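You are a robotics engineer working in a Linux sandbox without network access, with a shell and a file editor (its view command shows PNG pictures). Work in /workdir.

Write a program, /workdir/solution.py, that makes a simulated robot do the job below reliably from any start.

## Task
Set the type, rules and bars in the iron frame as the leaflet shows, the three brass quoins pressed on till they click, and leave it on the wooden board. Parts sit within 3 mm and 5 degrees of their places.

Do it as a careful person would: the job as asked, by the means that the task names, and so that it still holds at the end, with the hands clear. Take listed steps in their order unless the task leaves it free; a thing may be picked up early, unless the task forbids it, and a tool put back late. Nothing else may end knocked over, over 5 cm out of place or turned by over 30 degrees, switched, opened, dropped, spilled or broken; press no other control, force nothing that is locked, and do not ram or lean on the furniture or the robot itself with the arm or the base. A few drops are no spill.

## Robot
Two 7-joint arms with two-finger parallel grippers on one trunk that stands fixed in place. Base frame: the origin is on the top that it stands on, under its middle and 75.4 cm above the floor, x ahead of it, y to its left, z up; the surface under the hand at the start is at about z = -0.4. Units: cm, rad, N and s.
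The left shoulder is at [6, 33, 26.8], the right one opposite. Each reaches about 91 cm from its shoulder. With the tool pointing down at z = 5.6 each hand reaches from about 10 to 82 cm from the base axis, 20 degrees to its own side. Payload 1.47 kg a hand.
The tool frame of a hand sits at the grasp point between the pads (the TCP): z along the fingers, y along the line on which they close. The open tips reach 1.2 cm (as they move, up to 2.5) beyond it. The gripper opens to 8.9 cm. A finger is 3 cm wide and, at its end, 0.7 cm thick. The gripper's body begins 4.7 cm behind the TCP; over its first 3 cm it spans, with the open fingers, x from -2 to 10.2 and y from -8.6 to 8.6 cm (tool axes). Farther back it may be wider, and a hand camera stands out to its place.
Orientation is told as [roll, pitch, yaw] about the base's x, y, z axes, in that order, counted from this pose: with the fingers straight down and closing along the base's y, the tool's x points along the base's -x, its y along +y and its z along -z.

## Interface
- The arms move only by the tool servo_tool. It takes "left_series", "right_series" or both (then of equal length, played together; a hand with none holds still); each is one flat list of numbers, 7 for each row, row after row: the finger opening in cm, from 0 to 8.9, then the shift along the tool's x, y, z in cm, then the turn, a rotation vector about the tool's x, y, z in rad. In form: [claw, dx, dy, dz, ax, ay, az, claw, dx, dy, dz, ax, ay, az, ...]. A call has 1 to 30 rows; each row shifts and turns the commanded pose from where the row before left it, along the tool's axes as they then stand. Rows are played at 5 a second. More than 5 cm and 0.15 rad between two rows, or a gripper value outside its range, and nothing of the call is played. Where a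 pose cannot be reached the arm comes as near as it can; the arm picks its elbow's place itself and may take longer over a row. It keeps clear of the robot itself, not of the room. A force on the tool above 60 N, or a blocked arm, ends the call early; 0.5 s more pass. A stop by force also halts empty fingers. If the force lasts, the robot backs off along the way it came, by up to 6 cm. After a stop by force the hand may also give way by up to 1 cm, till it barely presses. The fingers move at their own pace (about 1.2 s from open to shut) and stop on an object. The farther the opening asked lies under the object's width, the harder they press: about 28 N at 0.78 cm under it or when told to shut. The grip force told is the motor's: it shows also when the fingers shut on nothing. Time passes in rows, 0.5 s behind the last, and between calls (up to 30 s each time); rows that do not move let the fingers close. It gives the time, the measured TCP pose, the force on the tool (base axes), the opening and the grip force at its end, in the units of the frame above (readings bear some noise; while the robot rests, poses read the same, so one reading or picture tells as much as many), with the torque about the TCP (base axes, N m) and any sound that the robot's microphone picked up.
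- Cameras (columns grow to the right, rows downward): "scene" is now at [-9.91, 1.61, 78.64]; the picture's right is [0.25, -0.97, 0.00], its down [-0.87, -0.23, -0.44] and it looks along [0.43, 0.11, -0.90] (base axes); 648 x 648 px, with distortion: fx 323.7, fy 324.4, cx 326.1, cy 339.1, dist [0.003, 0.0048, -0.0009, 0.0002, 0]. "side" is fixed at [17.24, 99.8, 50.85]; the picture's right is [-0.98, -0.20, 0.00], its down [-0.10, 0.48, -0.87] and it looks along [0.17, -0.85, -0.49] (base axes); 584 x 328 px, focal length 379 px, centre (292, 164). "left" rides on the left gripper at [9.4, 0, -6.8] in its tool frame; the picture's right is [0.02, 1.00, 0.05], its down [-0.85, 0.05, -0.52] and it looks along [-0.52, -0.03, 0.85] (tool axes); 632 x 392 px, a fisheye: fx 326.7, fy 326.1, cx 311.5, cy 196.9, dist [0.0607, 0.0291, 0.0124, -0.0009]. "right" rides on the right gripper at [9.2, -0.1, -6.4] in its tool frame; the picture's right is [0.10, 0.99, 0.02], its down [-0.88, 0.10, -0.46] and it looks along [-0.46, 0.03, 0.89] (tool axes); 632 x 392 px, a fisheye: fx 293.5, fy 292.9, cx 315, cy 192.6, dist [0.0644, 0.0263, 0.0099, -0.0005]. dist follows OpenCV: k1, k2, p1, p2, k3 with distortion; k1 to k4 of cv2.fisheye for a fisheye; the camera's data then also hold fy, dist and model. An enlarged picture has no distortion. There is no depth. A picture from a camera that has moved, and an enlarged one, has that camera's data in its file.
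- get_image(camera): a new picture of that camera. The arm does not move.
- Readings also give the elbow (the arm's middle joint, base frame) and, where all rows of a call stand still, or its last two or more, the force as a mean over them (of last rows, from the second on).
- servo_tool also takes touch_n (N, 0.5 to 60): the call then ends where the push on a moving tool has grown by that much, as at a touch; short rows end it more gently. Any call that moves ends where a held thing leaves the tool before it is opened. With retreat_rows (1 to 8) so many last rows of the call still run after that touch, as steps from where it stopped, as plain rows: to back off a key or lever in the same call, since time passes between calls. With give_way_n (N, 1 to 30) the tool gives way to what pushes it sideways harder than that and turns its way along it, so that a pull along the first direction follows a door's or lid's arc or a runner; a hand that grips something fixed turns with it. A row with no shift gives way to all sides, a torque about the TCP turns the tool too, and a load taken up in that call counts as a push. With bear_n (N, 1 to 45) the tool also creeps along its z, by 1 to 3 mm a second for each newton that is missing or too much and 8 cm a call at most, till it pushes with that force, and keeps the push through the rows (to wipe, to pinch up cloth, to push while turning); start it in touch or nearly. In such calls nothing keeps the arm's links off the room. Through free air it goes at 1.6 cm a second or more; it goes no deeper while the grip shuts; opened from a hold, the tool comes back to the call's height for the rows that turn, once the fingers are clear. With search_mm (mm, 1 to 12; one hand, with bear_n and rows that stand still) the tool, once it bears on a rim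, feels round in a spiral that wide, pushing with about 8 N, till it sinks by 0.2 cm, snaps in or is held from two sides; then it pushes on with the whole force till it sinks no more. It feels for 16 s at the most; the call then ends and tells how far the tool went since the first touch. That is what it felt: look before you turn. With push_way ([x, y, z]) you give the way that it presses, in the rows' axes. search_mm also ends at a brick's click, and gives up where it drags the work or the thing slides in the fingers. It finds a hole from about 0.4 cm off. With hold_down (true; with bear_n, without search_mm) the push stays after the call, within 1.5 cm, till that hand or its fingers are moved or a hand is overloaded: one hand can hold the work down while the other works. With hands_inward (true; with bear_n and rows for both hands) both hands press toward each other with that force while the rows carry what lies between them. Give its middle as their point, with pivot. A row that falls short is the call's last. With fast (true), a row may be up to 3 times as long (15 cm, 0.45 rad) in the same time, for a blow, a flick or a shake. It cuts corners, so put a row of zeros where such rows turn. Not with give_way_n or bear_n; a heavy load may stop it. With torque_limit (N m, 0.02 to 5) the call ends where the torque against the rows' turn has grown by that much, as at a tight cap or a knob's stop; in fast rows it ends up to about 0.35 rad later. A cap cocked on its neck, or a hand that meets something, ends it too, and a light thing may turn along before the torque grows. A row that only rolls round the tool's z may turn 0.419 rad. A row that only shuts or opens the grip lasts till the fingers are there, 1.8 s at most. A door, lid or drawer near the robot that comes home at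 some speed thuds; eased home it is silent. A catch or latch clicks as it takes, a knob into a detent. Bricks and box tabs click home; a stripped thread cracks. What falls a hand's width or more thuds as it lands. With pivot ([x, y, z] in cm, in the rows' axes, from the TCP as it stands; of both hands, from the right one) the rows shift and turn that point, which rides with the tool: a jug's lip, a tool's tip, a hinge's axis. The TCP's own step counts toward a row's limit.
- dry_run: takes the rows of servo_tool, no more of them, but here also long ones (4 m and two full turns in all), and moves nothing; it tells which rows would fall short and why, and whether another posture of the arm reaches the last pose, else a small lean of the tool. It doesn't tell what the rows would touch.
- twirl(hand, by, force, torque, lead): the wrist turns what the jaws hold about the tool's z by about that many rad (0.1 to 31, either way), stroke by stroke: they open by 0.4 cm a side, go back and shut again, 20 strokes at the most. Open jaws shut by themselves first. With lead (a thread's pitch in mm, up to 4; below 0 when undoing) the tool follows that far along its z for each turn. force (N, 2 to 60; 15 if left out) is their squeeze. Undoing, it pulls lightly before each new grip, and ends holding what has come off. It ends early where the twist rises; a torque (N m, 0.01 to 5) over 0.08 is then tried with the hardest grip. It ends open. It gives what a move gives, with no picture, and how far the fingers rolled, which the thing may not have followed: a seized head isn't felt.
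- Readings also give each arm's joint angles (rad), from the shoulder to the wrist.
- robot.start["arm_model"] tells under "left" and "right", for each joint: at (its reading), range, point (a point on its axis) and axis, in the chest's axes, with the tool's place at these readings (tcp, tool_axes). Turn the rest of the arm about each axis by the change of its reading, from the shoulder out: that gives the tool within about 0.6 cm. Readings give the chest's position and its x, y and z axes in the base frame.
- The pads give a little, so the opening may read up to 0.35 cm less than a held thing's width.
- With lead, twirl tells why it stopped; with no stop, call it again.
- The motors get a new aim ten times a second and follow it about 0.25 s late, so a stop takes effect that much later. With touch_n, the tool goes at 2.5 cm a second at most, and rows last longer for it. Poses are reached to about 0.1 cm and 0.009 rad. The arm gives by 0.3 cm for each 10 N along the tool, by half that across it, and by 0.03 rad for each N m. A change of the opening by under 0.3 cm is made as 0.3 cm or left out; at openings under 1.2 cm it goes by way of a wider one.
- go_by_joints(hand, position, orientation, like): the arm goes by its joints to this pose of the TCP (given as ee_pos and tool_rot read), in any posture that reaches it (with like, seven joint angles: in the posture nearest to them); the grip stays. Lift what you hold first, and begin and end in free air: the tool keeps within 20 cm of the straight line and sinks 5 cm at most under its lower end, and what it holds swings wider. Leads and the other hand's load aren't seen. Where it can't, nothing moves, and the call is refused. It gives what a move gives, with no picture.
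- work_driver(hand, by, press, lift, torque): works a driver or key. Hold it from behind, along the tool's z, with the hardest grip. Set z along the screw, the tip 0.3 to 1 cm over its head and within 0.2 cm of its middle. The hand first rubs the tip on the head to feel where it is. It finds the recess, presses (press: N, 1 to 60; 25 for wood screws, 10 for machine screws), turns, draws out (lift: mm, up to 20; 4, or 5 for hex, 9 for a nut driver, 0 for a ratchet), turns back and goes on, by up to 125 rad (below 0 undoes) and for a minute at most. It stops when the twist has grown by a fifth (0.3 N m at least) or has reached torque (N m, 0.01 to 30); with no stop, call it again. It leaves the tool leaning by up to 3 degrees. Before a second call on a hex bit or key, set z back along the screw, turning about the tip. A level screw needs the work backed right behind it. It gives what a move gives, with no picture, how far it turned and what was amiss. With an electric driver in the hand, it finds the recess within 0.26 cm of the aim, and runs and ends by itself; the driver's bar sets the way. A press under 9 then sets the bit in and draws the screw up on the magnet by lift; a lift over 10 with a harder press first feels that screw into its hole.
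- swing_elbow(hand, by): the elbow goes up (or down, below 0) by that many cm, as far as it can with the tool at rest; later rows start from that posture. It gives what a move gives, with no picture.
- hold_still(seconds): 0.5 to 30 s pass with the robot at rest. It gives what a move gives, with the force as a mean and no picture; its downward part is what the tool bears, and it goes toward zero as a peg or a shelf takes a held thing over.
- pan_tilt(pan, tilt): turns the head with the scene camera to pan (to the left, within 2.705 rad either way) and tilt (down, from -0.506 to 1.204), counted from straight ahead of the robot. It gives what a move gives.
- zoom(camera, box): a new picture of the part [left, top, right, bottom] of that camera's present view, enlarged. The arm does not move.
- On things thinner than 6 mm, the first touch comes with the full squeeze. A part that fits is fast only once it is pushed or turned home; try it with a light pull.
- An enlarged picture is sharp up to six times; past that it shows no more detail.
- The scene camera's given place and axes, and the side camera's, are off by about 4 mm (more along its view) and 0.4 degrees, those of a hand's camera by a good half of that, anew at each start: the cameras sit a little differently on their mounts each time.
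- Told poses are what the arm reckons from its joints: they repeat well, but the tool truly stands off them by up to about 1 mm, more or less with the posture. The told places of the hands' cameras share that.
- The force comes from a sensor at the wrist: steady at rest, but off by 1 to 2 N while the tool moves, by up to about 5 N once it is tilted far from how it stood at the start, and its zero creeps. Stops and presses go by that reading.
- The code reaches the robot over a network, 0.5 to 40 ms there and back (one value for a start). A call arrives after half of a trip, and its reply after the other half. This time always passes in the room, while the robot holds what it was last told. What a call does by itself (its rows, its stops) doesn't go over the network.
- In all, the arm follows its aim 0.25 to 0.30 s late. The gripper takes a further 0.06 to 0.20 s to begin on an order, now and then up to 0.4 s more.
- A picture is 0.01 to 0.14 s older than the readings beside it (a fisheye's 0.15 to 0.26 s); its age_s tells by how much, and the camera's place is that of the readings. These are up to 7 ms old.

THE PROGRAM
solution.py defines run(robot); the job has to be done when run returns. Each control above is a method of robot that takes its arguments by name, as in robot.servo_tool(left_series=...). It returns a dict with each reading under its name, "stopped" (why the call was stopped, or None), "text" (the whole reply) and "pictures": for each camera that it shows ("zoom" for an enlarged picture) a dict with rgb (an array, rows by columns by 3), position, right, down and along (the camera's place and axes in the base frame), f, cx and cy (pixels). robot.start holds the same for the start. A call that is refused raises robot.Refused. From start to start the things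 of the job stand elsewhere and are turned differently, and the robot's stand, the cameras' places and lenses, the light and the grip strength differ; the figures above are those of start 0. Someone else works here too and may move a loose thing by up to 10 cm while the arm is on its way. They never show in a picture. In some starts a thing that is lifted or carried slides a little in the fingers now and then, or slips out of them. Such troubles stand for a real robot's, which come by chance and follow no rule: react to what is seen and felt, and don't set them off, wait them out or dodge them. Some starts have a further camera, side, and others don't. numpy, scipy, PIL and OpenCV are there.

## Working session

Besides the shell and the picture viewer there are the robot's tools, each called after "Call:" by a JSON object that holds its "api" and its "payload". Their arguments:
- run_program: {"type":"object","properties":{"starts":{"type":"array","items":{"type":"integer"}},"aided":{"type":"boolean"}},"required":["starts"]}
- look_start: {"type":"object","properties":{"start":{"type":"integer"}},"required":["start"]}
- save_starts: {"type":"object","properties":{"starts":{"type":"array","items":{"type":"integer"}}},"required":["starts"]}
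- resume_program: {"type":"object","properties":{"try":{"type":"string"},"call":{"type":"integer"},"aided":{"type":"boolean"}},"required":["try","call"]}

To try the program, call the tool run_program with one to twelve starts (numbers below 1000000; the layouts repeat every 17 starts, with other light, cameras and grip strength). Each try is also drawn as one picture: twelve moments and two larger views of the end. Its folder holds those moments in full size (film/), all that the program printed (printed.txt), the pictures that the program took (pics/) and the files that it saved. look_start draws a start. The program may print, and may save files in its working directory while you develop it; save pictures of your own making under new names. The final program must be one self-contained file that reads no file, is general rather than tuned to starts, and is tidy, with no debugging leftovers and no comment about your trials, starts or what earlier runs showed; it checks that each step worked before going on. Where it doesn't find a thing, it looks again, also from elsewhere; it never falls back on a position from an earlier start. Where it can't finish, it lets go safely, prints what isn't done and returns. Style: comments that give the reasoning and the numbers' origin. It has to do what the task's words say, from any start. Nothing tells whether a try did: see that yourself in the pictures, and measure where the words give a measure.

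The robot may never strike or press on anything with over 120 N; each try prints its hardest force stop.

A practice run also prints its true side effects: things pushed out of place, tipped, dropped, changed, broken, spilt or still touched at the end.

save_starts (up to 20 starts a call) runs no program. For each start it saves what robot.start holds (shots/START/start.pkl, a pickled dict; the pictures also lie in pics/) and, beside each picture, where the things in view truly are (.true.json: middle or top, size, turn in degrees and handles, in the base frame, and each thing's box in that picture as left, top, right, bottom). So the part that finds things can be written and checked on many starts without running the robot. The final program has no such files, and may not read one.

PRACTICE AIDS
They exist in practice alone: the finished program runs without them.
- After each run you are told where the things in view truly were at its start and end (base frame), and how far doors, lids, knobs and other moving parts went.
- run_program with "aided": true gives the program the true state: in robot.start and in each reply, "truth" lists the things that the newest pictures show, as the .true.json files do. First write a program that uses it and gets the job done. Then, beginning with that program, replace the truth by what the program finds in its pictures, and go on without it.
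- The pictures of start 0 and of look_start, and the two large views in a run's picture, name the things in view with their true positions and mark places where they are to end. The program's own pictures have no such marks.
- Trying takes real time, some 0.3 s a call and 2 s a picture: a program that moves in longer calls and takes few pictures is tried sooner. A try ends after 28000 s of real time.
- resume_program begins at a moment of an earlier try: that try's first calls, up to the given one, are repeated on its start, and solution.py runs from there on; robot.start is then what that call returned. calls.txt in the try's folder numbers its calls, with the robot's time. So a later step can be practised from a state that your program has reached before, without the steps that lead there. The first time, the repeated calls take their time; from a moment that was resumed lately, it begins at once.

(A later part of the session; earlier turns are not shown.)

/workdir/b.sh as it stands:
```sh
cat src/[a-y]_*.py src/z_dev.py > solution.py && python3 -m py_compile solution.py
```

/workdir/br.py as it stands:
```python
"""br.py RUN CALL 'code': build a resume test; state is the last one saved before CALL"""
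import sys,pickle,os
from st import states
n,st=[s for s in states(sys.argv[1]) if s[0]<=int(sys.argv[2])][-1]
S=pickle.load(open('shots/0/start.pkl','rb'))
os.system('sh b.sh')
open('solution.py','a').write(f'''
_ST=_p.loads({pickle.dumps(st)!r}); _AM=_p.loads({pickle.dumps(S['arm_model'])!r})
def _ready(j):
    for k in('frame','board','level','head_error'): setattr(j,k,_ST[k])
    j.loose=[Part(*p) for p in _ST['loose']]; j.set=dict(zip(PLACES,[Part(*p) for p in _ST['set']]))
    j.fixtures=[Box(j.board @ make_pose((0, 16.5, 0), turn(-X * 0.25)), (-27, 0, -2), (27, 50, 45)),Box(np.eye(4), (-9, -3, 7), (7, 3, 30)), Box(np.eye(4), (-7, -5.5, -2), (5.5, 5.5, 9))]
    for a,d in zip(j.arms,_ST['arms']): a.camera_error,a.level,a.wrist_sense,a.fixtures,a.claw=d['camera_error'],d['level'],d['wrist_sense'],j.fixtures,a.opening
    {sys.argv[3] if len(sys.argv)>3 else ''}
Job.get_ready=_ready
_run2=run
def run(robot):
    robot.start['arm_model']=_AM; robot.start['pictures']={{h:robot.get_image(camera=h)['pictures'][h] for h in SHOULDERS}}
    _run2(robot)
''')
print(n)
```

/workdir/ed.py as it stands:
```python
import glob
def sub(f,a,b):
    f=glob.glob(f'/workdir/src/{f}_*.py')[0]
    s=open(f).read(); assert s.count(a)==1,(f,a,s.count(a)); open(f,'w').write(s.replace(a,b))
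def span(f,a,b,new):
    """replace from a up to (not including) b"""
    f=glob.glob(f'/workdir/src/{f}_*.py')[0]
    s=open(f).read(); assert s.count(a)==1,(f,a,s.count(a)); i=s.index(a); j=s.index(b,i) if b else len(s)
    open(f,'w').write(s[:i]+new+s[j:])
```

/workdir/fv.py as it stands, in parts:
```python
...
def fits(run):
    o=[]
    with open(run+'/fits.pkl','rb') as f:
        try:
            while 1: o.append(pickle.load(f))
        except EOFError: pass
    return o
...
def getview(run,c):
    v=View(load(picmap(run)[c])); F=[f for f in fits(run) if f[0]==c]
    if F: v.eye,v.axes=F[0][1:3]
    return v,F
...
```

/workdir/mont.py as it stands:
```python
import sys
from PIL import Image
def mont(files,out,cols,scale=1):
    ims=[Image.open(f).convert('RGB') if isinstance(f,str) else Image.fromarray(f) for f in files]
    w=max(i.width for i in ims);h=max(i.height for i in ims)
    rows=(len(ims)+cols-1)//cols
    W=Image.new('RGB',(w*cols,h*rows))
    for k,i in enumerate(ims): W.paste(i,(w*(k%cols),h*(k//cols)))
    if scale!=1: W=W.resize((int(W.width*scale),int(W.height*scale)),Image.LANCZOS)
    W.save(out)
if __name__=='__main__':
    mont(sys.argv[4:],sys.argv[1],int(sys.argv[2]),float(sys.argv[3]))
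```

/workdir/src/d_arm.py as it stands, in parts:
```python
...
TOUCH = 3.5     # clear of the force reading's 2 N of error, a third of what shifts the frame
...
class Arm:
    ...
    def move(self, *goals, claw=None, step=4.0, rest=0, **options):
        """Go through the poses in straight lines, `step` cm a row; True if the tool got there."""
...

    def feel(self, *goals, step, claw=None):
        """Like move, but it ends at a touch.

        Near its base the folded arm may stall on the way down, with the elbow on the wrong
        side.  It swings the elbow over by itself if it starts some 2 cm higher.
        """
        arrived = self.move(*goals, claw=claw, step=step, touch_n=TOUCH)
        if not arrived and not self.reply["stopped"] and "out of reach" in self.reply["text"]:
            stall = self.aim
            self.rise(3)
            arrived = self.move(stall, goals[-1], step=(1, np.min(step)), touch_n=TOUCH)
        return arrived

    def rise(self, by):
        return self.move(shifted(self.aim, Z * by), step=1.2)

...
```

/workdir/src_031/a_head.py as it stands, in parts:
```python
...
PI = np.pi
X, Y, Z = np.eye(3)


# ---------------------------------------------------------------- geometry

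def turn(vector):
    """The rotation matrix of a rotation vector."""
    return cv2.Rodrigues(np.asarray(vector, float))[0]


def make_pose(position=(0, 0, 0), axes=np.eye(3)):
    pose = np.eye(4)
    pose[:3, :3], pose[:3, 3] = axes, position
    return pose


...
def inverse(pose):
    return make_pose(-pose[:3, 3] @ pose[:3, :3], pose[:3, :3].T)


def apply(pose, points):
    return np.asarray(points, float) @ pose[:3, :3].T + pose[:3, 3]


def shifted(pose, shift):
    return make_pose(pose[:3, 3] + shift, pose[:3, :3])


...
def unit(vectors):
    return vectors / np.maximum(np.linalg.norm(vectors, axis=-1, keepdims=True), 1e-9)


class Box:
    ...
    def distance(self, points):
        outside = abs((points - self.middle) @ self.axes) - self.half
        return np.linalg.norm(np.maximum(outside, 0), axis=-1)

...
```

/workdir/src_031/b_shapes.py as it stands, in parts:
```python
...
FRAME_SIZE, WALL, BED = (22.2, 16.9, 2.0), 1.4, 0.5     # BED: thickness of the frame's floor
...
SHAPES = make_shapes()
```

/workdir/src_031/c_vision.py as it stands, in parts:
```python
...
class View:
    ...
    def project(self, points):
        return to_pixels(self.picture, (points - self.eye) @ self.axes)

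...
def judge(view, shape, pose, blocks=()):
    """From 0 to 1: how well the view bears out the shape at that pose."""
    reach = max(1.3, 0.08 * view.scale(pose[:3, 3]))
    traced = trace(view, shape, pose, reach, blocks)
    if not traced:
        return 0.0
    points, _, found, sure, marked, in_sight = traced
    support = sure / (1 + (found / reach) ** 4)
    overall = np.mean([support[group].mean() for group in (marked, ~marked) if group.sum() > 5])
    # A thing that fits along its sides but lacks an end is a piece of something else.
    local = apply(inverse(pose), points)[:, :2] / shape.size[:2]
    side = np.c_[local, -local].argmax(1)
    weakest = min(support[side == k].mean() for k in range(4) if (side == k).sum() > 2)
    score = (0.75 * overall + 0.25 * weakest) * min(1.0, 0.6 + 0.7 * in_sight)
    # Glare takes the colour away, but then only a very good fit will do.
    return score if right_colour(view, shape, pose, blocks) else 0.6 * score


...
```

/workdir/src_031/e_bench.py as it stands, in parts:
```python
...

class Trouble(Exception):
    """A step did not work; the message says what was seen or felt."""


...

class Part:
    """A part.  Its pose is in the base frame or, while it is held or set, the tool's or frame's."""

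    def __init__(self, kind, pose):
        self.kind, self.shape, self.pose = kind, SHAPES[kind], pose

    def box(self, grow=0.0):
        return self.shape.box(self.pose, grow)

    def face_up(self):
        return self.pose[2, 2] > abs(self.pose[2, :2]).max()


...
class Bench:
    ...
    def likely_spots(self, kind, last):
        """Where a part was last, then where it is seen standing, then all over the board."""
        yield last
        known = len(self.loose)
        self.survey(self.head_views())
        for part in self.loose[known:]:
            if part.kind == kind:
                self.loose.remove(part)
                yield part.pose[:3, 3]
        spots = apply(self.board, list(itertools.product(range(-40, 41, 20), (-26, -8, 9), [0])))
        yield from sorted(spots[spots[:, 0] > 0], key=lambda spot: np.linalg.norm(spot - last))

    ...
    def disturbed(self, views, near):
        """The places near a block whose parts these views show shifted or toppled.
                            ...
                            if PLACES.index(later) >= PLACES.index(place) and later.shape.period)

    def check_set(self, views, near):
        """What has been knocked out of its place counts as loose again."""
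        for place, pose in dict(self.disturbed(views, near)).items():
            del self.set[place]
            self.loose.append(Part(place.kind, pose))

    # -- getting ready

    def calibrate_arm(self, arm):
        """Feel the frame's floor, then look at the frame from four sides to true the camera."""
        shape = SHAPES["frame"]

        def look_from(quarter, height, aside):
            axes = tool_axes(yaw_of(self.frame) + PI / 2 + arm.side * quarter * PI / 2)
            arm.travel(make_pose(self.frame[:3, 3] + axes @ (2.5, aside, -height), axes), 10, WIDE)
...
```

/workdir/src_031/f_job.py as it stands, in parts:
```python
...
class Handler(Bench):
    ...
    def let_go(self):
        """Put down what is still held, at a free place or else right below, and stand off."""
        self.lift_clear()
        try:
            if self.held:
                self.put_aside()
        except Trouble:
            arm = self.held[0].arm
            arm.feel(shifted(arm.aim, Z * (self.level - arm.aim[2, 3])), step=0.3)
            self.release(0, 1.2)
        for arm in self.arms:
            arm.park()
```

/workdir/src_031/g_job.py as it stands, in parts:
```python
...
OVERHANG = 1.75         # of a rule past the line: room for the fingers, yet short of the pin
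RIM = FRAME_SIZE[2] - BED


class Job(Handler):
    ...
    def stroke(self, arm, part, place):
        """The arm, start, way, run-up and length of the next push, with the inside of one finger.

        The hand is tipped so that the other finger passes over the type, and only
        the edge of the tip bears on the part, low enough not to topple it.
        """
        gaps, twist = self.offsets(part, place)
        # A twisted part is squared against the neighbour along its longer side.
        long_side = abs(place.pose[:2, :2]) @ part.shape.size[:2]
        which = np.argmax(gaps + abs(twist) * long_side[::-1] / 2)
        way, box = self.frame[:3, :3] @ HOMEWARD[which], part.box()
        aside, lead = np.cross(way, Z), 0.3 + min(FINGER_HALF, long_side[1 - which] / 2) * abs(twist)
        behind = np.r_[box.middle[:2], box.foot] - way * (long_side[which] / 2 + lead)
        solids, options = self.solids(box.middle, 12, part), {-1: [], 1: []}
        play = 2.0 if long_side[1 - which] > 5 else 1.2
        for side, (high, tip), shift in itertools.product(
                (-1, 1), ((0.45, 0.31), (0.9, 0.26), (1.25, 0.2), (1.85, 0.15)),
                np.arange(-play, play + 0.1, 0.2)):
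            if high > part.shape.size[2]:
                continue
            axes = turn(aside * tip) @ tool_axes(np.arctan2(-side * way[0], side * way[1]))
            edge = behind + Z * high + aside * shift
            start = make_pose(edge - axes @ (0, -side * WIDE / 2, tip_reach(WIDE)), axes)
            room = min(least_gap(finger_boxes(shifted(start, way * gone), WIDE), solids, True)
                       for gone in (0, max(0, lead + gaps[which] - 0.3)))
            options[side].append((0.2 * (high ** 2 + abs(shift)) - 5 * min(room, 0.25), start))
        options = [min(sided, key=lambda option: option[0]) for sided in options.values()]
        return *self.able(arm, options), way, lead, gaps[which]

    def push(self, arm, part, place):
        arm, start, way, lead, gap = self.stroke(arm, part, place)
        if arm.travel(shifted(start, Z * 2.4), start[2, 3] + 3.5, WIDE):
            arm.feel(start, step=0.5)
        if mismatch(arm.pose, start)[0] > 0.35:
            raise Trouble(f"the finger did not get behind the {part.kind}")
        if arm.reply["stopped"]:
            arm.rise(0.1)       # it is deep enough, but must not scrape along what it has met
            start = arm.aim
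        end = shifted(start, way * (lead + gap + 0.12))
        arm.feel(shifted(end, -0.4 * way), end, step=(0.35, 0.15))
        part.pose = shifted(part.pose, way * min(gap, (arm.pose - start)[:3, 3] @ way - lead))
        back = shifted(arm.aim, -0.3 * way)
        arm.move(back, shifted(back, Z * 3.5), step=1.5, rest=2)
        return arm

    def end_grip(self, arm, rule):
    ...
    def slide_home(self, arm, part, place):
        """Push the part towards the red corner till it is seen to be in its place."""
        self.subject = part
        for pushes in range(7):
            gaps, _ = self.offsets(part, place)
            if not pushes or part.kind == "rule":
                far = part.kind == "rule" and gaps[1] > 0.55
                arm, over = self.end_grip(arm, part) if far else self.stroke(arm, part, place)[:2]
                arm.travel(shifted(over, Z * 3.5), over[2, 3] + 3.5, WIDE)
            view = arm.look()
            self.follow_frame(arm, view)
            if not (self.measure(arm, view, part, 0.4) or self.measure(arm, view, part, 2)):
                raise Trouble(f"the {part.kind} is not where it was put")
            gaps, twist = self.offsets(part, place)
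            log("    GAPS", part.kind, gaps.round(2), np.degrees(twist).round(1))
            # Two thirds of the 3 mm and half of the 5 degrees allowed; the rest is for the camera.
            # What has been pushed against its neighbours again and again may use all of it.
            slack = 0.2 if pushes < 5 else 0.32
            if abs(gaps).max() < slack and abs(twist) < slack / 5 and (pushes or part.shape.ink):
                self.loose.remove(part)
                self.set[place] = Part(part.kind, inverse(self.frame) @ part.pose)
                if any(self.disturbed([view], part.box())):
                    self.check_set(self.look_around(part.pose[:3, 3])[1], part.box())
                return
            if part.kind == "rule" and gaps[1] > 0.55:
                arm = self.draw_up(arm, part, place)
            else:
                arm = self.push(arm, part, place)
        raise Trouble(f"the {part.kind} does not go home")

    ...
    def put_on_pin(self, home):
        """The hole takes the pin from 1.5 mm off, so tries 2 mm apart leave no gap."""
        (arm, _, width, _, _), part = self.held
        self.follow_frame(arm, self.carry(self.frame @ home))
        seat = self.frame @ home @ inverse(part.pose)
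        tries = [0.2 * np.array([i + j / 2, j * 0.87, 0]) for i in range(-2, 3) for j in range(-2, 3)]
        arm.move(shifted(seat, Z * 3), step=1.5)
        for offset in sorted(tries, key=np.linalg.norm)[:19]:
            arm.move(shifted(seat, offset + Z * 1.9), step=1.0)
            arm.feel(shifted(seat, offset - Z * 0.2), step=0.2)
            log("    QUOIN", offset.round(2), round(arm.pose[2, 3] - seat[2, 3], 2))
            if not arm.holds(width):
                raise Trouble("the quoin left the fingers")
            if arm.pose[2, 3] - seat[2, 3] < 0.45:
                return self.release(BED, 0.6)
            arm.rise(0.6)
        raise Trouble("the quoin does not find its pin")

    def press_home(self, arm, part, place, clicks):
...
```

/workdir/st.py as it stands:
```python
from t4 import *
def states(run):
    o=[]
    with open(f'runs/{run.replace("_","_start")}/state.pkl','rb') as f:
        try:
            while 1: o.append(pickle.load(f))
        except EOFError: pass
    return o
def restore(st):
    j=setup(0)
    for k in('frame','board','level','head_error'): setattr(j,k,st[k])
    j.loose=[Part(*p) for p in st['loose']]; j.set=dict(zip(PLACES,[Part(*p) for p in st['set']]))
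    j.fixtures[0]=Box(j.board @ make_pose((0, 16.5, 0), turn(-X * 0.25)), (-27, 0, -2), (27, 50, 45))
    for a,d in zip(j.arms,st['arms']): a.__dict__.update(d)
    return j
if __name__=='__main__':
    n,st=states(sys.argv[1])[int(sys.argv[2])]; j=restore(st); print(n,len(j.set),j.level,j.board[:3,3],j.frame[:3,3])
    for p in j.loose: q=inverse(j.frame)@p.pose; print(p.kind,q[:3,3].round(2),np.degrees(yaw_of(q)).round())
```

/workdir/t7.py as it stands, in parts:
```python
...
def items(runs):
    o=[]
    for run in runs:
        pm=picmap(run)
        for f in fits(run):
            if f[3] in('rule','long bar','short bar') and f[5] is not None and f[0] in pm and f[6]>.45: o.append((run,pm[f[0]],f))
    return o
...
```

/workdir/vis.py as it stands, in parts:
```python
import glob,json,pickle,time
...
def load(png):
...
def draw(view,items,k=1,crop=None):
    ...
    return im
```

```bash
cd /workdir && cat > e1.py <<'EOF'
from ed import *
span('e','class Trouble(Exception)','class Part:','')
sub('a','''X, Y, Z = np.eye(3)

''','''X, Y, Z = np.eye(3)


class Trouble(Exception):
    """A step did not work; the message says what was seen or felt."""


class Hemmed(Trouble):
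    """The fingers have no room beside a part."""


class Lost(Exception):
    """A thing has been looked for everywhere, in vain."""

''')
span('d','    def feel(self','    def rise(self','''    def stalled_over(self, goal):
        """Whether the last move ended straight above the goal, to keep clear of the robot's body."""
        return "robot's body" in self.reply["text"] and unit((self.pose - goal)[:3, 3])[2] > 0.9

    def feel(self, *goals, step, claw=None):
        """Like move, but it ends at a touch.

        Near its base the folded arm may stall on the way down, with the elbow on the wrong
        side.  It swings the elbow over by itself if it starts some 2 cm higher.
        """
        arrived = self.move(*goals, claw=claw, step=step, touch_n=TOUCH)
        if not arrived and self.stalled_over(goals[-1]):
            stall = self.aim
            self.rise(3)
            arrived = self.move(stall, goals[-1], step=(1, np.min(step)), touch_n=TOUCH)
            if not arrived and self.stalled_over(goals[-1]):
                raise Trouble(f"the {self.name} arm is in its own way")
        return arrived

''')
sub('f','''            arm.feel(shifted(arm.aim, Z * (self.level - arm.aim[2, 3])), step=0.3)
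''','''            arm.move(shifted(arm.aim, Z * (self.level - arm.aim[2, 3])), step=0.3, touch_n=TOUCH)
''')
# bars: last push across
sub('g','''RIM = FRAME_SIZE[2] - BED
''','''RIM = FRAME_SIZE[2] - BED
SLACK = 0.2             # two thirds of the 3 mm allowed; the rest is for the camera's error
''')
sub('g','''        which = np.argmax(gaps + abs(twist) * long_side[::-1] / 2)
''','''        which = np.argmax(gaps + abs(twist) * long_side[::-1] / 2)
        if part.shape.stuff == "hardwood" and gaps.max() < SLACK:
            which = np.argmin(long_side)
''')
sub('g','''    def push(self, arm, part, place):
''','''    def push(self, arm, part, place):
        """Push the part one way till it meets its neighbour; gives the arm and that way."""
''')
sub('g','''        end = shifted(start, way * (lead + gap + 0.12))
        arm.feel(shifted(end, -0.4 * way), end, step=(0.35, 0.15))
''','''        # The finger aims a little past the place; a bar also has to close up the lines before it.
        home = shifted(start, way * (lead + gap))
        beyond = 0.25 if part.shape.stuff == "hardwood" else 0.12
        arm.feel(shifted(home, -0.28 * way), shifted(home, beyond * way), step=(0.35, 0.15))
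''')
sub('g','''        arm.move(back, shifted(back, Z * 3.5), step=1.5, rest=2)
        return arm
''','''        arm.move(back, shifted(back, Z * 3.5), step=1.5, rest=2)
        return arm, way
''')
sub('g','''        """Push the part towards the red corner till it is seen to be in its place."""
        self.subject = part
''','''        """Push the part towards the red corner till it is seen to be in its place.

        A quoin has only 1 mm to spare, so the last push on a bar has to be against the type.
        """
        self.subject, snug = part, False
''')
span('g','''            # Two thirds of the 3 mm and half''','''                self.loose.remove(part)
                self.set[place] = Part''','''            # What has been pushed against its neighbours again and again may use the whole allowance.
            slack = SLACK if pushes < 5 else 0.32
            in_place = abs(gaps).max() < slack and abs(twist) < slack / 5   # 2.3 degrees at first
            if in_place and (snug or part.shape.stuff != "hardwood"):
''')
sub('g','''                arm = self.push(arm, part, place)
''','''                arm, way = self.push(arm, part, place)
                snug = abs(way @ part.pose[:3, 1]) > 0.7
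''')
sub('g','''        raise Trouble("the quoin does not find its pin")
''','''        # Either it sits askew in the fingers or the bar beside the pin is not quite home.
        for place, bar in list(self.set.items()):
            if bar.shape.stuff == "hardwood" and bar.box().distance(home[:3, 3]) < 1.5:
                self.loosen(place, self.frame @ bar.pose)
        raise Trouble("the quoin does not go down on its pin")
''')
span('e','    def check_set(self','    # -- getting ready','''    def loosen(self, place, pose):
        del self.set[place]
        self.loose.append(Part(place.kind, pose))

    def check_set(self, views, near):
        """What has been knocked out of its place counts as loose again."""
        for place, pose in dict(self.disturbed(views, near)).items():
            self.loosen(place, pose)

''')
EOF
python3 e1.py && sh b.sh && sed -n 1,8p src/e_bench.py; grep -h "GAPS .*bar" runs/031*/log.txt | head -70 | cut -c5-; ls v | head -50
```

```text
# ---------------------------------------------------------------- what lies where

class Part:
    """A part.  Its pose is in the base frame or, while it is held or set, the tool's or frame's."""

    def __init__(self, kind, pose):
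        self.kind, self.shape, self.pose = kind, SHAPES[kind], pose

GAPS long bar [1.82 0.4 ] 0.3
GAPS long bar [-0.02  0.35] 0.0
GAPS long bar [0.05 0.  ] 0.1
GAPS short bar [0.81 1.5 ] 4.5
GAPS short bar [ 0.76 -0.01] 3.0
GAPS short bar [ 0.04 -0.04] 0.1
GAPS long bar [1.79 0.11] -0.0
GAPS long bar [-0.03  0.08] -0.1
GAPS short bar [0.66 1.54] 4.5
GAPS short bar [ 0.6  -0.02] 3.6
GAPS short bar [0.06 0.04] 0.5
GAPS long bar [1.91 0.38] -0.1
GAPS long bar [-0.02  0.34] 0.2
GAPS long bar [-0.19 -0.03] -0.2
GAPS short bar [0.64 1.44] 4.5
GAPS short bar [ 0.59 -0.02] 3.6
GAPS short bar [0.06 0.06] 0.5
GAPS long bar [1.76 0.29] 0.0
GAPS long bar [-0.01  0.3 ] 0.1
GAPS long bar [0.15 0.  ] 0.5
GAPS short bar [1.07 1.79] 4.6
GAPS short bar [ 1.02 -0.  ] 4.2
GAPS short bar [0.04 0.06] 0.7
GAPS long bar [1.58 0.24] 0.4
GAPS long bar [-0.02  0.2 ] 0.1
GAPS short bar [0.85 1.6 ] 4.6
GAPS short bar [0.82 0.02] 3.5
GAPS short bar [0.09 0.04] 0.1
GAPS long bar [1.71 0.34] 0.1
GAPS long bar [-0.04  0.28] -0.1
GAPS long bar [-0.07  0.08] -0.1
GAPS long bar [ 0.04 -0.02] 0.3
GAPS short bar [0.82 1.46] 4.9
GAPS short bar [ 0.77 -0.  ] 4.0
GAPS short bar [0.09 0.1 ] 0.2
GAPS long bar [1.68 0.17] -0.3
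GAPS long bar [-0.03  0.15] 0.0
GAPS short bar [0.66 1.5 ] 4.4
GAPS short bar [ 0.6  -0.03] 3.1
GAPS short bar [0.08 0.04] 0.1
GAPS long bar [1.83 0.37] 0.4
GAPS long bar [-0.   0.3] 0.1
GAPS long bar [0.08 0.04] 0.5
GAPS short bar [0.82 1.59] 4.6
GAPS short bar [0.76 0.01] 3.0
GAPS short bar [0.05 0.  ] 0.1
GAPS long bar [1.82 0.57] 0.1
GAPS long bar [-0.21  0.44] 0.2
GAPS long bar [-0.02 -0.03] -0.1
GAPS short bar [0.64 1.51] 4.4
GAPS short bar [ 0.78 -0.02] 3.9
GAPS short bar [0.07 0.07] 0.2
GAPS long bar [1.7  0.17] 0.2
GAPS long bar [-0.02  0.14] 0.0
GAPS short bar [0.84 1.45] 4.8
GAPS short bar [0.84 0.02] 4.3
GAPS short bar [0.06 0.05] 0.0
a.png
b.png
d00.png
d01.png
d02.png
d03.png
d04.png
d05.png
d06.png
d07.png
d08.png
d09.png
d10.png
d11.png
d12.png
d13.png
d14.png
d15.png
d16.png
d17.png
d18.png
d19.png
d20.png
d21.png
d22.png
d23.png
d24.png
d25.png
d26.png
d27.png
d28.png
d29.png
d30.png
d31.png
d32.png
d33.png
d34.png
d35.png
d36.png
d37.png
d38.png
d39.png
d40.png
d41.png
d42.png
d43.png
d44.png
d45.png
d46.png
d47.png
```

```bash
cd /workdir && cat > e1.py <<'EOF'
from ed import *
sub('c','else 0.6 * score','else 0.7 * score')
EOF
python3 e1.py; ls v | tail -n +50 | tr '\n' ' '; ls start0/pics runs | head -30; python3 br.py 031_203 80 'del PLACES[2:]'
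```

```text
d47.png gta.pkl gtb.pkl out0.pkl out24.pkl scenes0.png scenes12.png scenes6.png runs:
002_start14
004_start14
005_start3
006_start0
006_start1
006_start10
006_start12
006_start16
006_start2
006_start4
006_start5
006_start7
006_start8
007_start8
008_start7
009_start7
010_start7
011_start7
012_start7
013_start7
014_start102
014_start103
014_start104
014_start108
014_start114
014_start115
015_start103
016_start0
017_start119
73
```

Call:
{"api": "resume_program", "payload": {"try": "031_start203", "call": 73}}

```text
start 203: the program ran to its end; ended at 244 s after 50 calls; force stops 0; side effects: none; picture: runs/032_start203/film.png
truly, at the start (base frame, cm): iron frame middle [26.4, 9.2, 1.5], turned -105.0 degrees; wooden board top [28.2, 8.7, -0.4], turned -105.0 degrees; wooden rule middle [33.9, -12.7, 1.6], turned 61.0 degrees; star ornament middle [44.1, 20.3, 1.6], turned -104.0 degrees; wood letter n middle [42.7, 32.4, 1.6], turned 52.0 degrees; wood letter e middle [29.3, 37.4, 1.6], turned 121.0 degrees; wood letter p middle [36.7, 42.0, 1.6], turned 81.0 degrees; wood letter o middle [40.4, 5.0, 1.6], turned 47.0 degrees; star ornament middle [23.8, 32.7, 1.6], turned 94.0 degrees; wooden rule middle [28.1, -12.8, 1.6], turned 75.0 degrees; wood letter o middle [39.0, 28.5, 1.6], turned -28.0 degrees; wood letter i middle [24.5, 25.5, 1.6], turned -105.0 degrees; wood letter d middle [42.5, 40.8, 1.6], turned -169.0 degrees; wood letter u middle [41.5, 13.1, 1.6], turned -178.0 degrees; wood letter t middle [27.6, 42.7, 1.6], turned 87.0 degrees; wood letter s middle [33.5, 33.3, 1.6], turned 10.0 degrees
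truly, at the end (base frame, cm): iron frame middle [26.4, 9.2, 1.5], turned -105.0 degrees; wooden board top [28.2, 8.7, -0.4], turned -105.0 degrees; wooden rule middle [33.9, -12.7, 1.6], turned 61.0 degrees; star ornament middle [32.4, 16.5, 2.1], turned -105.0 degrees; wood letter n middle [42.7, 32.4, 1.6], turned 52.0 degrees; wood letter e middle [29.3, 37.4, 1.6], turned 121.0 degrees; wood letter p middle [36.7, 42.0, 1.6], turned 81.0 degrees; wood letter o middle [40.4, 5.0, 1.6], turned 47.0 degrees; star ornament middle [23.8, 32.7, 1.6], turned 94.0 degrees; wooden rule middle [28.1, -12.8, 1.6], turned 75.0 degrees; wood letter o middle [39.0, 28.5, 1.6], turned -28.0 degrees; wood letter i middle [24.5, 25.5, 1.6], turned -105.0 degrees; wood letter d middle [42.5, 40.8, 1.6], turned -169.0 degrees; wood letter u middle [41.5, 13.1, 1.6], turned -178.0 degrees; wood letter t middle [27.6, 42.7, 1.6], turned 87.0 degrees; wood letter s middle [33.5, 33.3, 1.6], turned 10.0 degrees
set 2
```

```bash
cd /workdir && grep -v dry_run runs/032_start203/log.txt | sed -n 1,40p | cut -c1-200
```

```text
===== star 0
#1 175.7 R [30.31, -53.71, 25.75] [0, 0, -130] F [0.5, -0.2, 0.5] w 8.88 0.1 J [0.5, -0.9, -0.9]   
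#2 176.5 L [30.45, 53.54, 26.11] [0, 0, 130] F [-0.4, 0.2, 0.1] w 8.88 0.0 J [0.6, -0.9, -0.8]   
#3 177.2 L [30.45, 53.54, 26.11] [0, 0, 130] F [-0.1, 0.1, -0.1] w 8.88 0.0 J [0.6, -0.9, -0.8]   
#4 179.4 L [30.47, 53.57, 26.06] [0, 0, 131] F [-0.4, 0.0, 0.3] w 8.88 0.1 J [-0.7, -0.0, -1.6] {'hand': 'left', 'position': [30.46, 53.53, 26.11], 'like': [-0.6982665884066952, 0.0, 0.0, 2.4, 0.0, 0.
    choose_grasp left h166 tilt29 w2.1 o3.30 (44.10 20.24 0.53 y75.8 t0) 0.2s
#7 183.0 L [43.11, 20.39, 9.98] [0, 29, 166] F [-1.0, 0.2, 0.7] w 3.23 0.0 J [-0.1, 0.7, -0.6]   
#8 get_image {'camera': 'left'} 
    relocate star (44.15 20.37 0.50 y75.9 t0) 0.82 d0.14 0.0s
    choose_grasp left h166 tilt29 w2.1 o3.30 (44.15 20.37 0.50 y75.9 t0) 0.2s
#9 184.8 L [43.17, 20.65, 6.97] [0, 29, 166] F [-1.2, 0.2, 0.8] w 3.23 0.0 J [0.2, 0.2, -0.2]   
#10 get_image {'camera': 'left'} 
    relocate star (44.12 20.34 0.50 y75.9 t0) 0.83 d0.05 0.0s
    choose_grasp left h166 tilt29 w2.1 o3.30 (44.12 20.34 0.50 y75.9 t0) 0.2s
#11 187.2 L [43.22, 20.61, 3.93] [0, 29, 166] F [-1.0, 0.2, 0.9] w 3.23 0.1 J [0.2, 0.2, -0.1] {'touch_n': 3.5}  
#12 188.8 L [43.22, 20.61, 3.94] [0, 29, 166] F [-0.9, 0.1, 0.7] w 2.11 27.4 J [0.2, 0.2, -0.1]   
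#13 192.3 L [30.56, 16.14, 7.96] [0, 29, 165] F [-1.1, 0.2, 0.5] w 2.11 27.4 J [0.9, 0.3, -0.8]   
#14 get_image {'camera': 'left'} 
    INHAND star -0.08 0 0.75
    relocate frame (26.41 9.17 0.50 y-105.0 t0) 0.79 d0.13 0.1s
    relocate frame (26.41 9.17 0.50 y-105.0 t0) 0.79 d0.13 0.1s
#15 193.5 L [30.86, 15.18, 7.46] [0, 29, 165] F [-1.0, 0.2, 0.7] w 2.11 27.4 J [0.9, 0.3, -0.7]   
#16 196.4 L [30.84, 15.26, 4.46] [0, 29, 165] F [-1.3, 0.1, 1.8] w 2.09 27.6 J [0.8, 0.3, -0.1] {'touch_n': 3.5} ["stopped in row 12 (left hand): the force on the tool changed by as much as was asked;
#17 197.5 L [31.15, 15.16, 4.56] [0, 29, 165] F [-1.1, 0.1, 0.8] w 2.09 27.3 J [0.8, 0.3, -0.2] {'touch_n': 3.5}  
#18 199.0 L [31.14, 15.15, 4.55] [0, 29, 165] F [-1.1, 0.2, 0.9] w 2.48 0.1 J [0.8, 0.3, -0.2]   
#19 200.3 L [31.24, 15.12, 8.09] [0, 29, 165] F [-0.7, 0.0, 0.6] w 2.48 0.1 J [0.8, 0.3, -0.9]   
#21 202.4 L [32.68, 17.28, 7.43] [-17, 0, 165] F [-0.7, 0.4, 0.2] w 8.88 0.1 J [0.7, 0.1, -2.3]   
#22 get_image {'camera': 'left'} 
    relocate frame (26.33 9.22 0.50 y-105.2 t0) 0.79 d0.10 0.1s
    relocate frame (26.33 9.22 0.50 y-105.2 t0) 0.79 d0.10 0.1s
    relocate star (31.99 14.93 1.00 y74.9 t0) 0.71 d0.06 0.0s
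    GAPS star [1.66 0.18] 0.1
#23 204.2 L [32.6, 17.34, 6.32] [-18, 0, 165] F [-0.7, 0.2, 0.2] w 8.88 0.0 J [0.7, 0.1, -2.2]   
#24 205.7 L [32.62, 17.35, 3.91] [-18, 0, 165] F [-0.7, 0.2, 0.0] w 8.88 0.0 J [0.7, 0.1, -2.2] {'touch_n': 3.5}  
#25 207.9 L [33.15, 19.34, 3.9] [-18, 0, 165] F [-0.9, -0.1, 0.0] w 8.88 0.1 J [0.7, 0.1, -2.3] {'touch_n': 3.5}  
#26 209.6 L [33.15, 19.13, 7.45] [-18, 0, 165] F [-0.5, 0.3, -0.1] w 8.88 0.0 J [0.7, 0.1, -2.3]   
#27 get_image {'camera': 'left'} 
    relocate frame (26.33 9.17 0.50 y-105.1 t0) 0.69 d0.05 0.1s
    relocate frame (26.33 9.17 0.50 y-105.1 t0) 0.69 d0.05 0.1s
    relocate star (32.42 16.55 1.00 y75.2 t0) 0.73 d0.02 0.0s
```

```bash
cd /workdir && python3 br.py 031_203 80 'a=min(j.arms,key=lambda a:a.pose[2,3]); a.claw=a.opening-(0.8 if a.reply[a.name+"_gripper_force"]>10 else 0); log(a.feel(shifted(a.aim,-2.2*Z),step=.5)); raise SystemError("probe")'
```

```text
73
```

Call:
{"api": "resume_program", "payload": {"try": "031_start203", "call": 88}}

```text
start 203: the program ran to its end; ended at 196 s after 3 calls; force stops 0; side effects: forme star is still touched; picture: runs/033_start203/film.png
truly, at the start (base frame, cm): iron frame middle [26.4, 9.2, 1.5], turned -105.0 degrees; wooden board top [28.2, 8.7, -0.4], turned -105.0 degrees; wooden rule middle [33.9, -12.7, 1.6], turned 61.0 degrees; star ornament middle [44.1, 20.3, 1.6], turned -104.0 degrees; wood letter n middle [42.7, 32.4, 1.6], turned 52.0 degrees; wood letter e middle [29.3, 37.4, 1.6], turned 121.0 degrees; wood letter p middle [36.7, 42.0, 1.6], turned 81.0 degrees; wood letter o middle [40.4, 5.0, 1.6], turned 47.0 degrees; star ornament middle [23.8, 32.7, 1.6], turned 94.0 degrees; wooden rule middle [28.1,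 -12.8, 1.6], turned 75.0 degrees; wood letter o middle [39.0, 28.5, 1.6], turned -28.0 degrees; wood letter i middle [24.5, 25.5, 1.6], turned -105.0 degrees; wood letter d middle [42.5, 40.8, 1.6], turned -169.0 degrees; wood letter u middle [41.5, 13.1, 1.6], turned -178.0 degrees; wood letter t middle [27.6, 42.7, 1.6], turned 87.0 degrees; wood letter s middle [33.5, 33.3, 1.6], turned 10.0 degrees
truly, at the end (base frame, cm): iron frame middle [26.4, 9.2, 1.5], turned -105.0 degrees; wooden board top [28.2, 8.7, -0.4], turned -105.0 degrees; wooden rule middle [33.9, -12.7, 1.6], turned 61.0 degrees; star ornament middle [31.7, 14.9, 3.0], turned -105.0 degrees; wood letter n middle [42.7, 32.4, 1.6], turned 52.0 degrees; wood letter e middle [29.3, 37.4, 1.6], turned 121.0 degrees; wood letter p middle [36.7, 42.0, 1.6], turned 81.0 degrees; wood letter o middle [40.4, 5.0, 1.6], turned 47.0 degrees; star ornament middle [23.8, 32.7, 1.6], turned 94.0 degrees; wooden rule middle [28.1, -12.8, 1.6], turned 75.0 degrees; wood letter o middle [39.0, 28.5, 1.6], turned -28.0 degrees; wood letter i middle [24.5, 25.5, 1.6], turned -105.0 degrees; wood letter d middle [42.5, 40.8, 1.6], turned -169.0 degrees; wood letter u middle [41.5, 13.1, 1.6], turned -178.0 degrees; wood letter t middle [27.6, 42.7, 1.6], turned 87.0 degrees; wood letter s middle [33.5, 33.3, 1.6], turned 10.0 degrees
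CRASH  in _ready
    a=min(j.arms,key=lambda a:a.pose[2,3]); a.claw=a.opening-(0.8 if a.reply[a.name+"_gripper_force"]>10 else 0); log(a.feel(shifted(a.aim,-2.2*Z),step=.5)); raise SystemError("probe")
                                                                                                                                                              ^^^^^^^^^^^^^^^^^^^^^^^^^^
SystemError: probe
```

Call:
{"api": "resume_program", "payload": {"try": "031_start189", "call": 162}}

```text
start 189: the program ran to its end; ended at 284 s after 5 calls; force stops 0; side effects: the hand isn't clear of forme p; picture: runs/034_start189/film.png
truly, at the start (base frame, cm): iron frame middle [30.7, -6.3, 1.8], turned -77.0 degrees; wooden board top [32.6, -5.9, -0.1], turned -77.0 degrees; wooden rule middle [45.5, -25.6, 1.9], turned 104.0 degrees; star ornament middle [26.7, 17.0, 1.9], turned 117.0 degrees; wood letter n middle [41.6, 9.0, 1.9], turned -129.0 degrees; wood letter e middle [35.8, 11.7, 1.9], turned 14.0 degrees; wood letter p middle [25.4, 27.9, 1.9], turned 95.0 degrees; wood letter o middle [32.8, 29.9, 1.9], turned 136.0 degrees; star ornament middle [5.7, 10.1, 1.1], turned -86.0 degrees; wooden rule middle [42.3, -24.7, 1.9], turned 105.0 degrees; wood letter o middle [17.1, 26.5, 1.9], turned 96.0 degrees; wood letter i middle [21.2, 7.6, 1.9], turned -77.0 degrees; wood letter d middle [28.6, 9.3, 1.9], turned -77.0 degrees; wood letter u middle [32.7, 22.0, 1.9], turned 104.0 degrees; wood letter t middle [41.7, 15.1, 1.9], turned 23.0 degrees; wood letter s middle [16.4, 21.2, 1.9], turned 103.0 degrees
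truly, at the end (base frame, cm): iron frame middle [30.7, -6.3, 1.8], turned -77.0 degrees; wooden board top [32.6, -5.9, -0.1], turned -77.0 degrees; wooden rule middle [45.5, -25.6, 1.9], turned 104.0 degrees; star ornament middle [32.6, 3.0, 2.4], turned 103.0 degrees; wood letter n middle [33.4, 0.4, 2.4], turned -77.0 degrees; wood letter e middle [33.9, -2.4, 2.4], turned -77.0 degrees; wood letter p middle [25.4, 27.9, 1.9], turned 95.0 degrees; wood letter o middle [32.8, 29.9, 1.9], turned 136.0 degrees; star ornament middle [5.7, 10.1, 1.1], turned -86.0 degrees; wooden rule middle [42.3, -24.7, 1.9], turned 105.0 degrees; wood letter o middle [17.1, 26.5, 1.9], turned 96.0 degrees; wood letter i middle [21.2, 7.6, 1.9], turned -77.0 degrees; wood letter d middle [28.6, 9.3, 1.9], turned -77.0 degrees; wood letter u middle [32.7, 22.0, 1.9], turned 104.0 degrees; wood letter t middle [41.7, 15.1, 1.9], turned 23.0 degrees; wood letter s middle [16.4, 21.2, 1.9], turned 103.0 degrees
CRASH  in _ready
    a=min(j.arms,key=lambda a:a.pose[2,3]); a.claw=a.opening-(0.8 if a.reply[a.name+"_gripper_force"]>10 else 0); log(a.feel(shifted(a.aim,-2.2*Z),step=.5)); raise SystemError("probe")
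                                                                                                                                                              ^^^^^^^^^^^^^^^^^^^^^^^^^^
SystemError: probe
```

```bash
cd /workdir && for r in 033_start203 034_start189; do head -8 runs/$r/log.txt | cut -c1-300; done
```

```text
#1 196.0 L [30.76, 15.26, 5.28] [0, 29, 165] F [-1.0, 0.1, 0.7] w 2.09 27.1 J [-0.4, 1.6, -1.4] {'touch_n': 3.5}  
True
Traceback (most recent call last):
  File "solution.py", line 2174, in run
    try: _run(Spy(robot))
         ~~~~^^^^^^^^^^^^
  File "solution.py", line 2091, in run
    job.get_ready()
#1 278.5 L [25.33, 27.9, 6.32] [0, 0, -175] F [-0.2, 0.3, 0.4] w 3.97 0.0 J [0.0, 0.4, 0.1] {'touch_n': 3.5} ["left hand out of reach, approached as far as the arm can: row 2 (row 2: the arm would meet the robot's body; short by 0.4 cm and 0.0 rad)"] 
#2 279.6 L [25.3, 27.96, 9.32] [0, 0, -175] F [0.1, 0.2, -0.2] w 3.97 0.0 J [-0.0, 0.4, 0.1]   
#3 283.6 L [25.18, 27.92, 4.51] [0, 0, -175] F [-0.1, -0.1, 0.2] w 3.97 0.0 J [1.1, -1.2, 1.1] {'touch_n': 3.5}  
True
Traceback (most recent call last):
  File "solution.py", line 2174, in run
    try: _run(Spy(robot))
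         ~~~~^^^^^^^^^^^^
```

```bash
cd /workdir && cat fv.py | head -40; ls runs/002_start14/pics | head -20; ls pics | head; ls runs/031_start203/pics | head -5
```

```text
"""fv.py RUN call[,call..] [k] [cols]: draw the fits of those picture calls"""
from vis import *
import sys,re,os
from mont import mont
def picmap(run):
    calls=[int(m.group(1)) for l in open(run+'/log.txt') for m in [re.match(r'#(\d+) (get_image|zoom) \{',l)] if m]
    files=[f for f in sorted(glob.glob(run+'/pics/*.png'),key=lambda f:int(os.path.basename(f).split('_')[0])) if '/000_' not in f]
    return dict(zip(calls[::-1],files[::-1]))
def fits(run):
    o=[]
    with open(run+'/fits.pkl','rb') as f:
        try:
            while 1: o.append(pickle.load(f))
        except EOFError: pass
    return o
def blocks(f):
    return [Box(make_pose(m,a),-h,h) for a,m,h in f[7]]
def getview(run,c):
    v=View(load(picmap(run)[c])); F=[f for f in fits(run) if f[0]==c]
    if F: v.eye,v.axes=F[0][1:3]
    return v,F
def rundir(r): return glob.glob(f'/workdir/runs/{r}*')[0] if '_' not in r else '/workdir/runs/'+r.replace('_','_start')
if __name__=='__main__':
    k=float(sys.argv[3]) if len(sys.argv)>3 else 1; ims=[]
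    for c in sys.argv[2].split(','):
        run=rundir(sys.argv[1]+('_'+c.split(':')[0] if ':' in c else '')); c=int(c.split(':')[-1])
        v,F=getview(run,abs(c)); ims.append(draw(v,[(f[3],f[5],f[6]) for f in F if c>0],k))
    mont(ims,'v/a.png',min(len(ims),int(sys.argv[4]) if len(sys.argv)>4 else 2))
000_left.json
000_left.png
000_right.json
000_right.png
000_scene.json
000_scene.png
000_side.json
000_side.png
004_scene.json
004_scene.png
005_zoom.json
005_zoom.png
006_zoom.json
006_zoom.png
007_zoom.json
007_zoom.png
008_zoom.json
008_zoom.png
009_zoom.json
009_zoom.png
000_left.json
000_left.png
000_right.json
000_right.png
000_scene.json
```

```bash
cd /workdir && cat > t20.py <<'EOF'
from fv import *
# unwrap faces of N and S from the closest views of several runs
rows=[]
for kind in ('N','S'):
    sh=SHAPES[kind]; w=sh.size[0]; bestv={}
    for run in sorted(glob.glob('runs/031_*')):
        if not os.path.exists(run+'/pics'): continue
        F=[f for f in fits(run) if f[3]==kind and f[6]>.7 and f[0]]
        for f in F:
            pose=f[5]; eye=apply(inverse(pose),f[1])
            for name,n,c in (('top',Z,Z*2.2),('+y',Y,Y*2.1+Z),('-y',-Y,-Y*2.1+Z),('+x',X,X*w/2+Z),('-x',-X,-X*w/2+Z)):
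                q=unit(eye-c)@n/np.linalg.norm(eye-c)
                if np.linalg.norm(eye-c)>12.5 and q>bestv.get((run,name),(0,))[0]: bestv[run,name]=(q,f)
    tiles=[]
    for name in ('top','+y','-y'):
        L=sorted([(v[0],r,v[1]) for (r,n),v in bestv.items() if n==name],key=lambda t:-t[0])[:4 if name=='top' else 4]
        col=[]
        for q,run,f in L:
            try: v,_=getview(run,f[0])
            except Exception: continue
            u=np.linspace(-2,2,140)
            if name=='top': g=np.stack([*np.meshgrid(u,np.linspace(2.3,-2.3,160)),np.full((160,140),2.33)],-1)
            else:
                a,b=np.meshgrid(u,np.linspace(2.2,-.1,80)); g=np.stack([a,np.full(a.shape,2.1 if name=='+y' else -2.1),b],-1)
            col.append(cv2.remap(np.uint8(v.picture['rgb']),np.float32(v.project(apply(f[5],g))),None,cv2.INTER_CUBIC))
        while len(col)<4: col.append(np.zeros((160 if name=='top' else 80,140,3),np.uint8))
        tiles.append(np.hstack(col))
    rows.append(np.vstack(tiles))
cv2.imwrite('v/a.png',np.hstack(rows)[...,::-1])
EOF
OMP_NUM_THREADS=1 python3 t20.py
```

```text
(no output)
```

View /workdir/v/a.png

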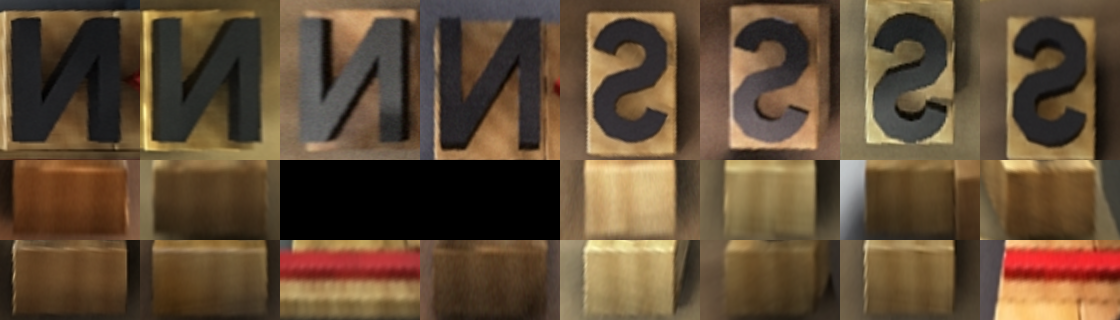

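View /workdir/runs/002_start14/pics/005_zoom.png

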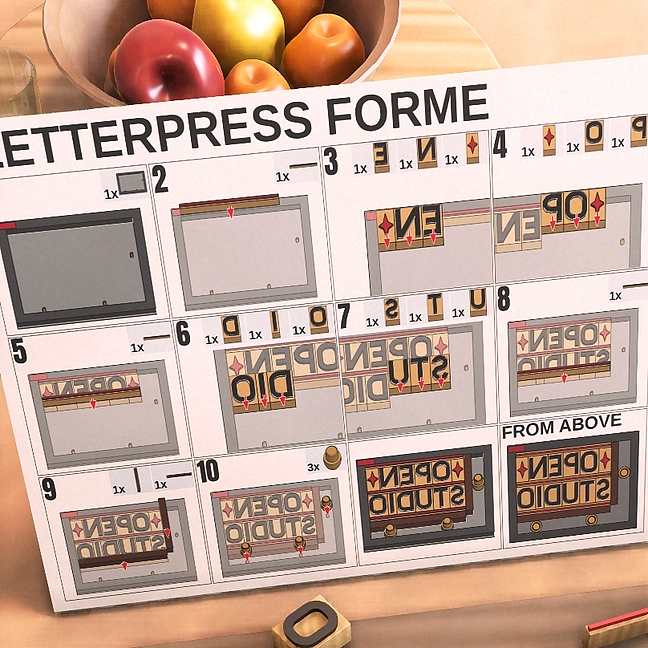

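```bash
cd /workdir && sh b.sh && rm -rf src_035 && cp -r src src_035
```

```text
(no output)
```

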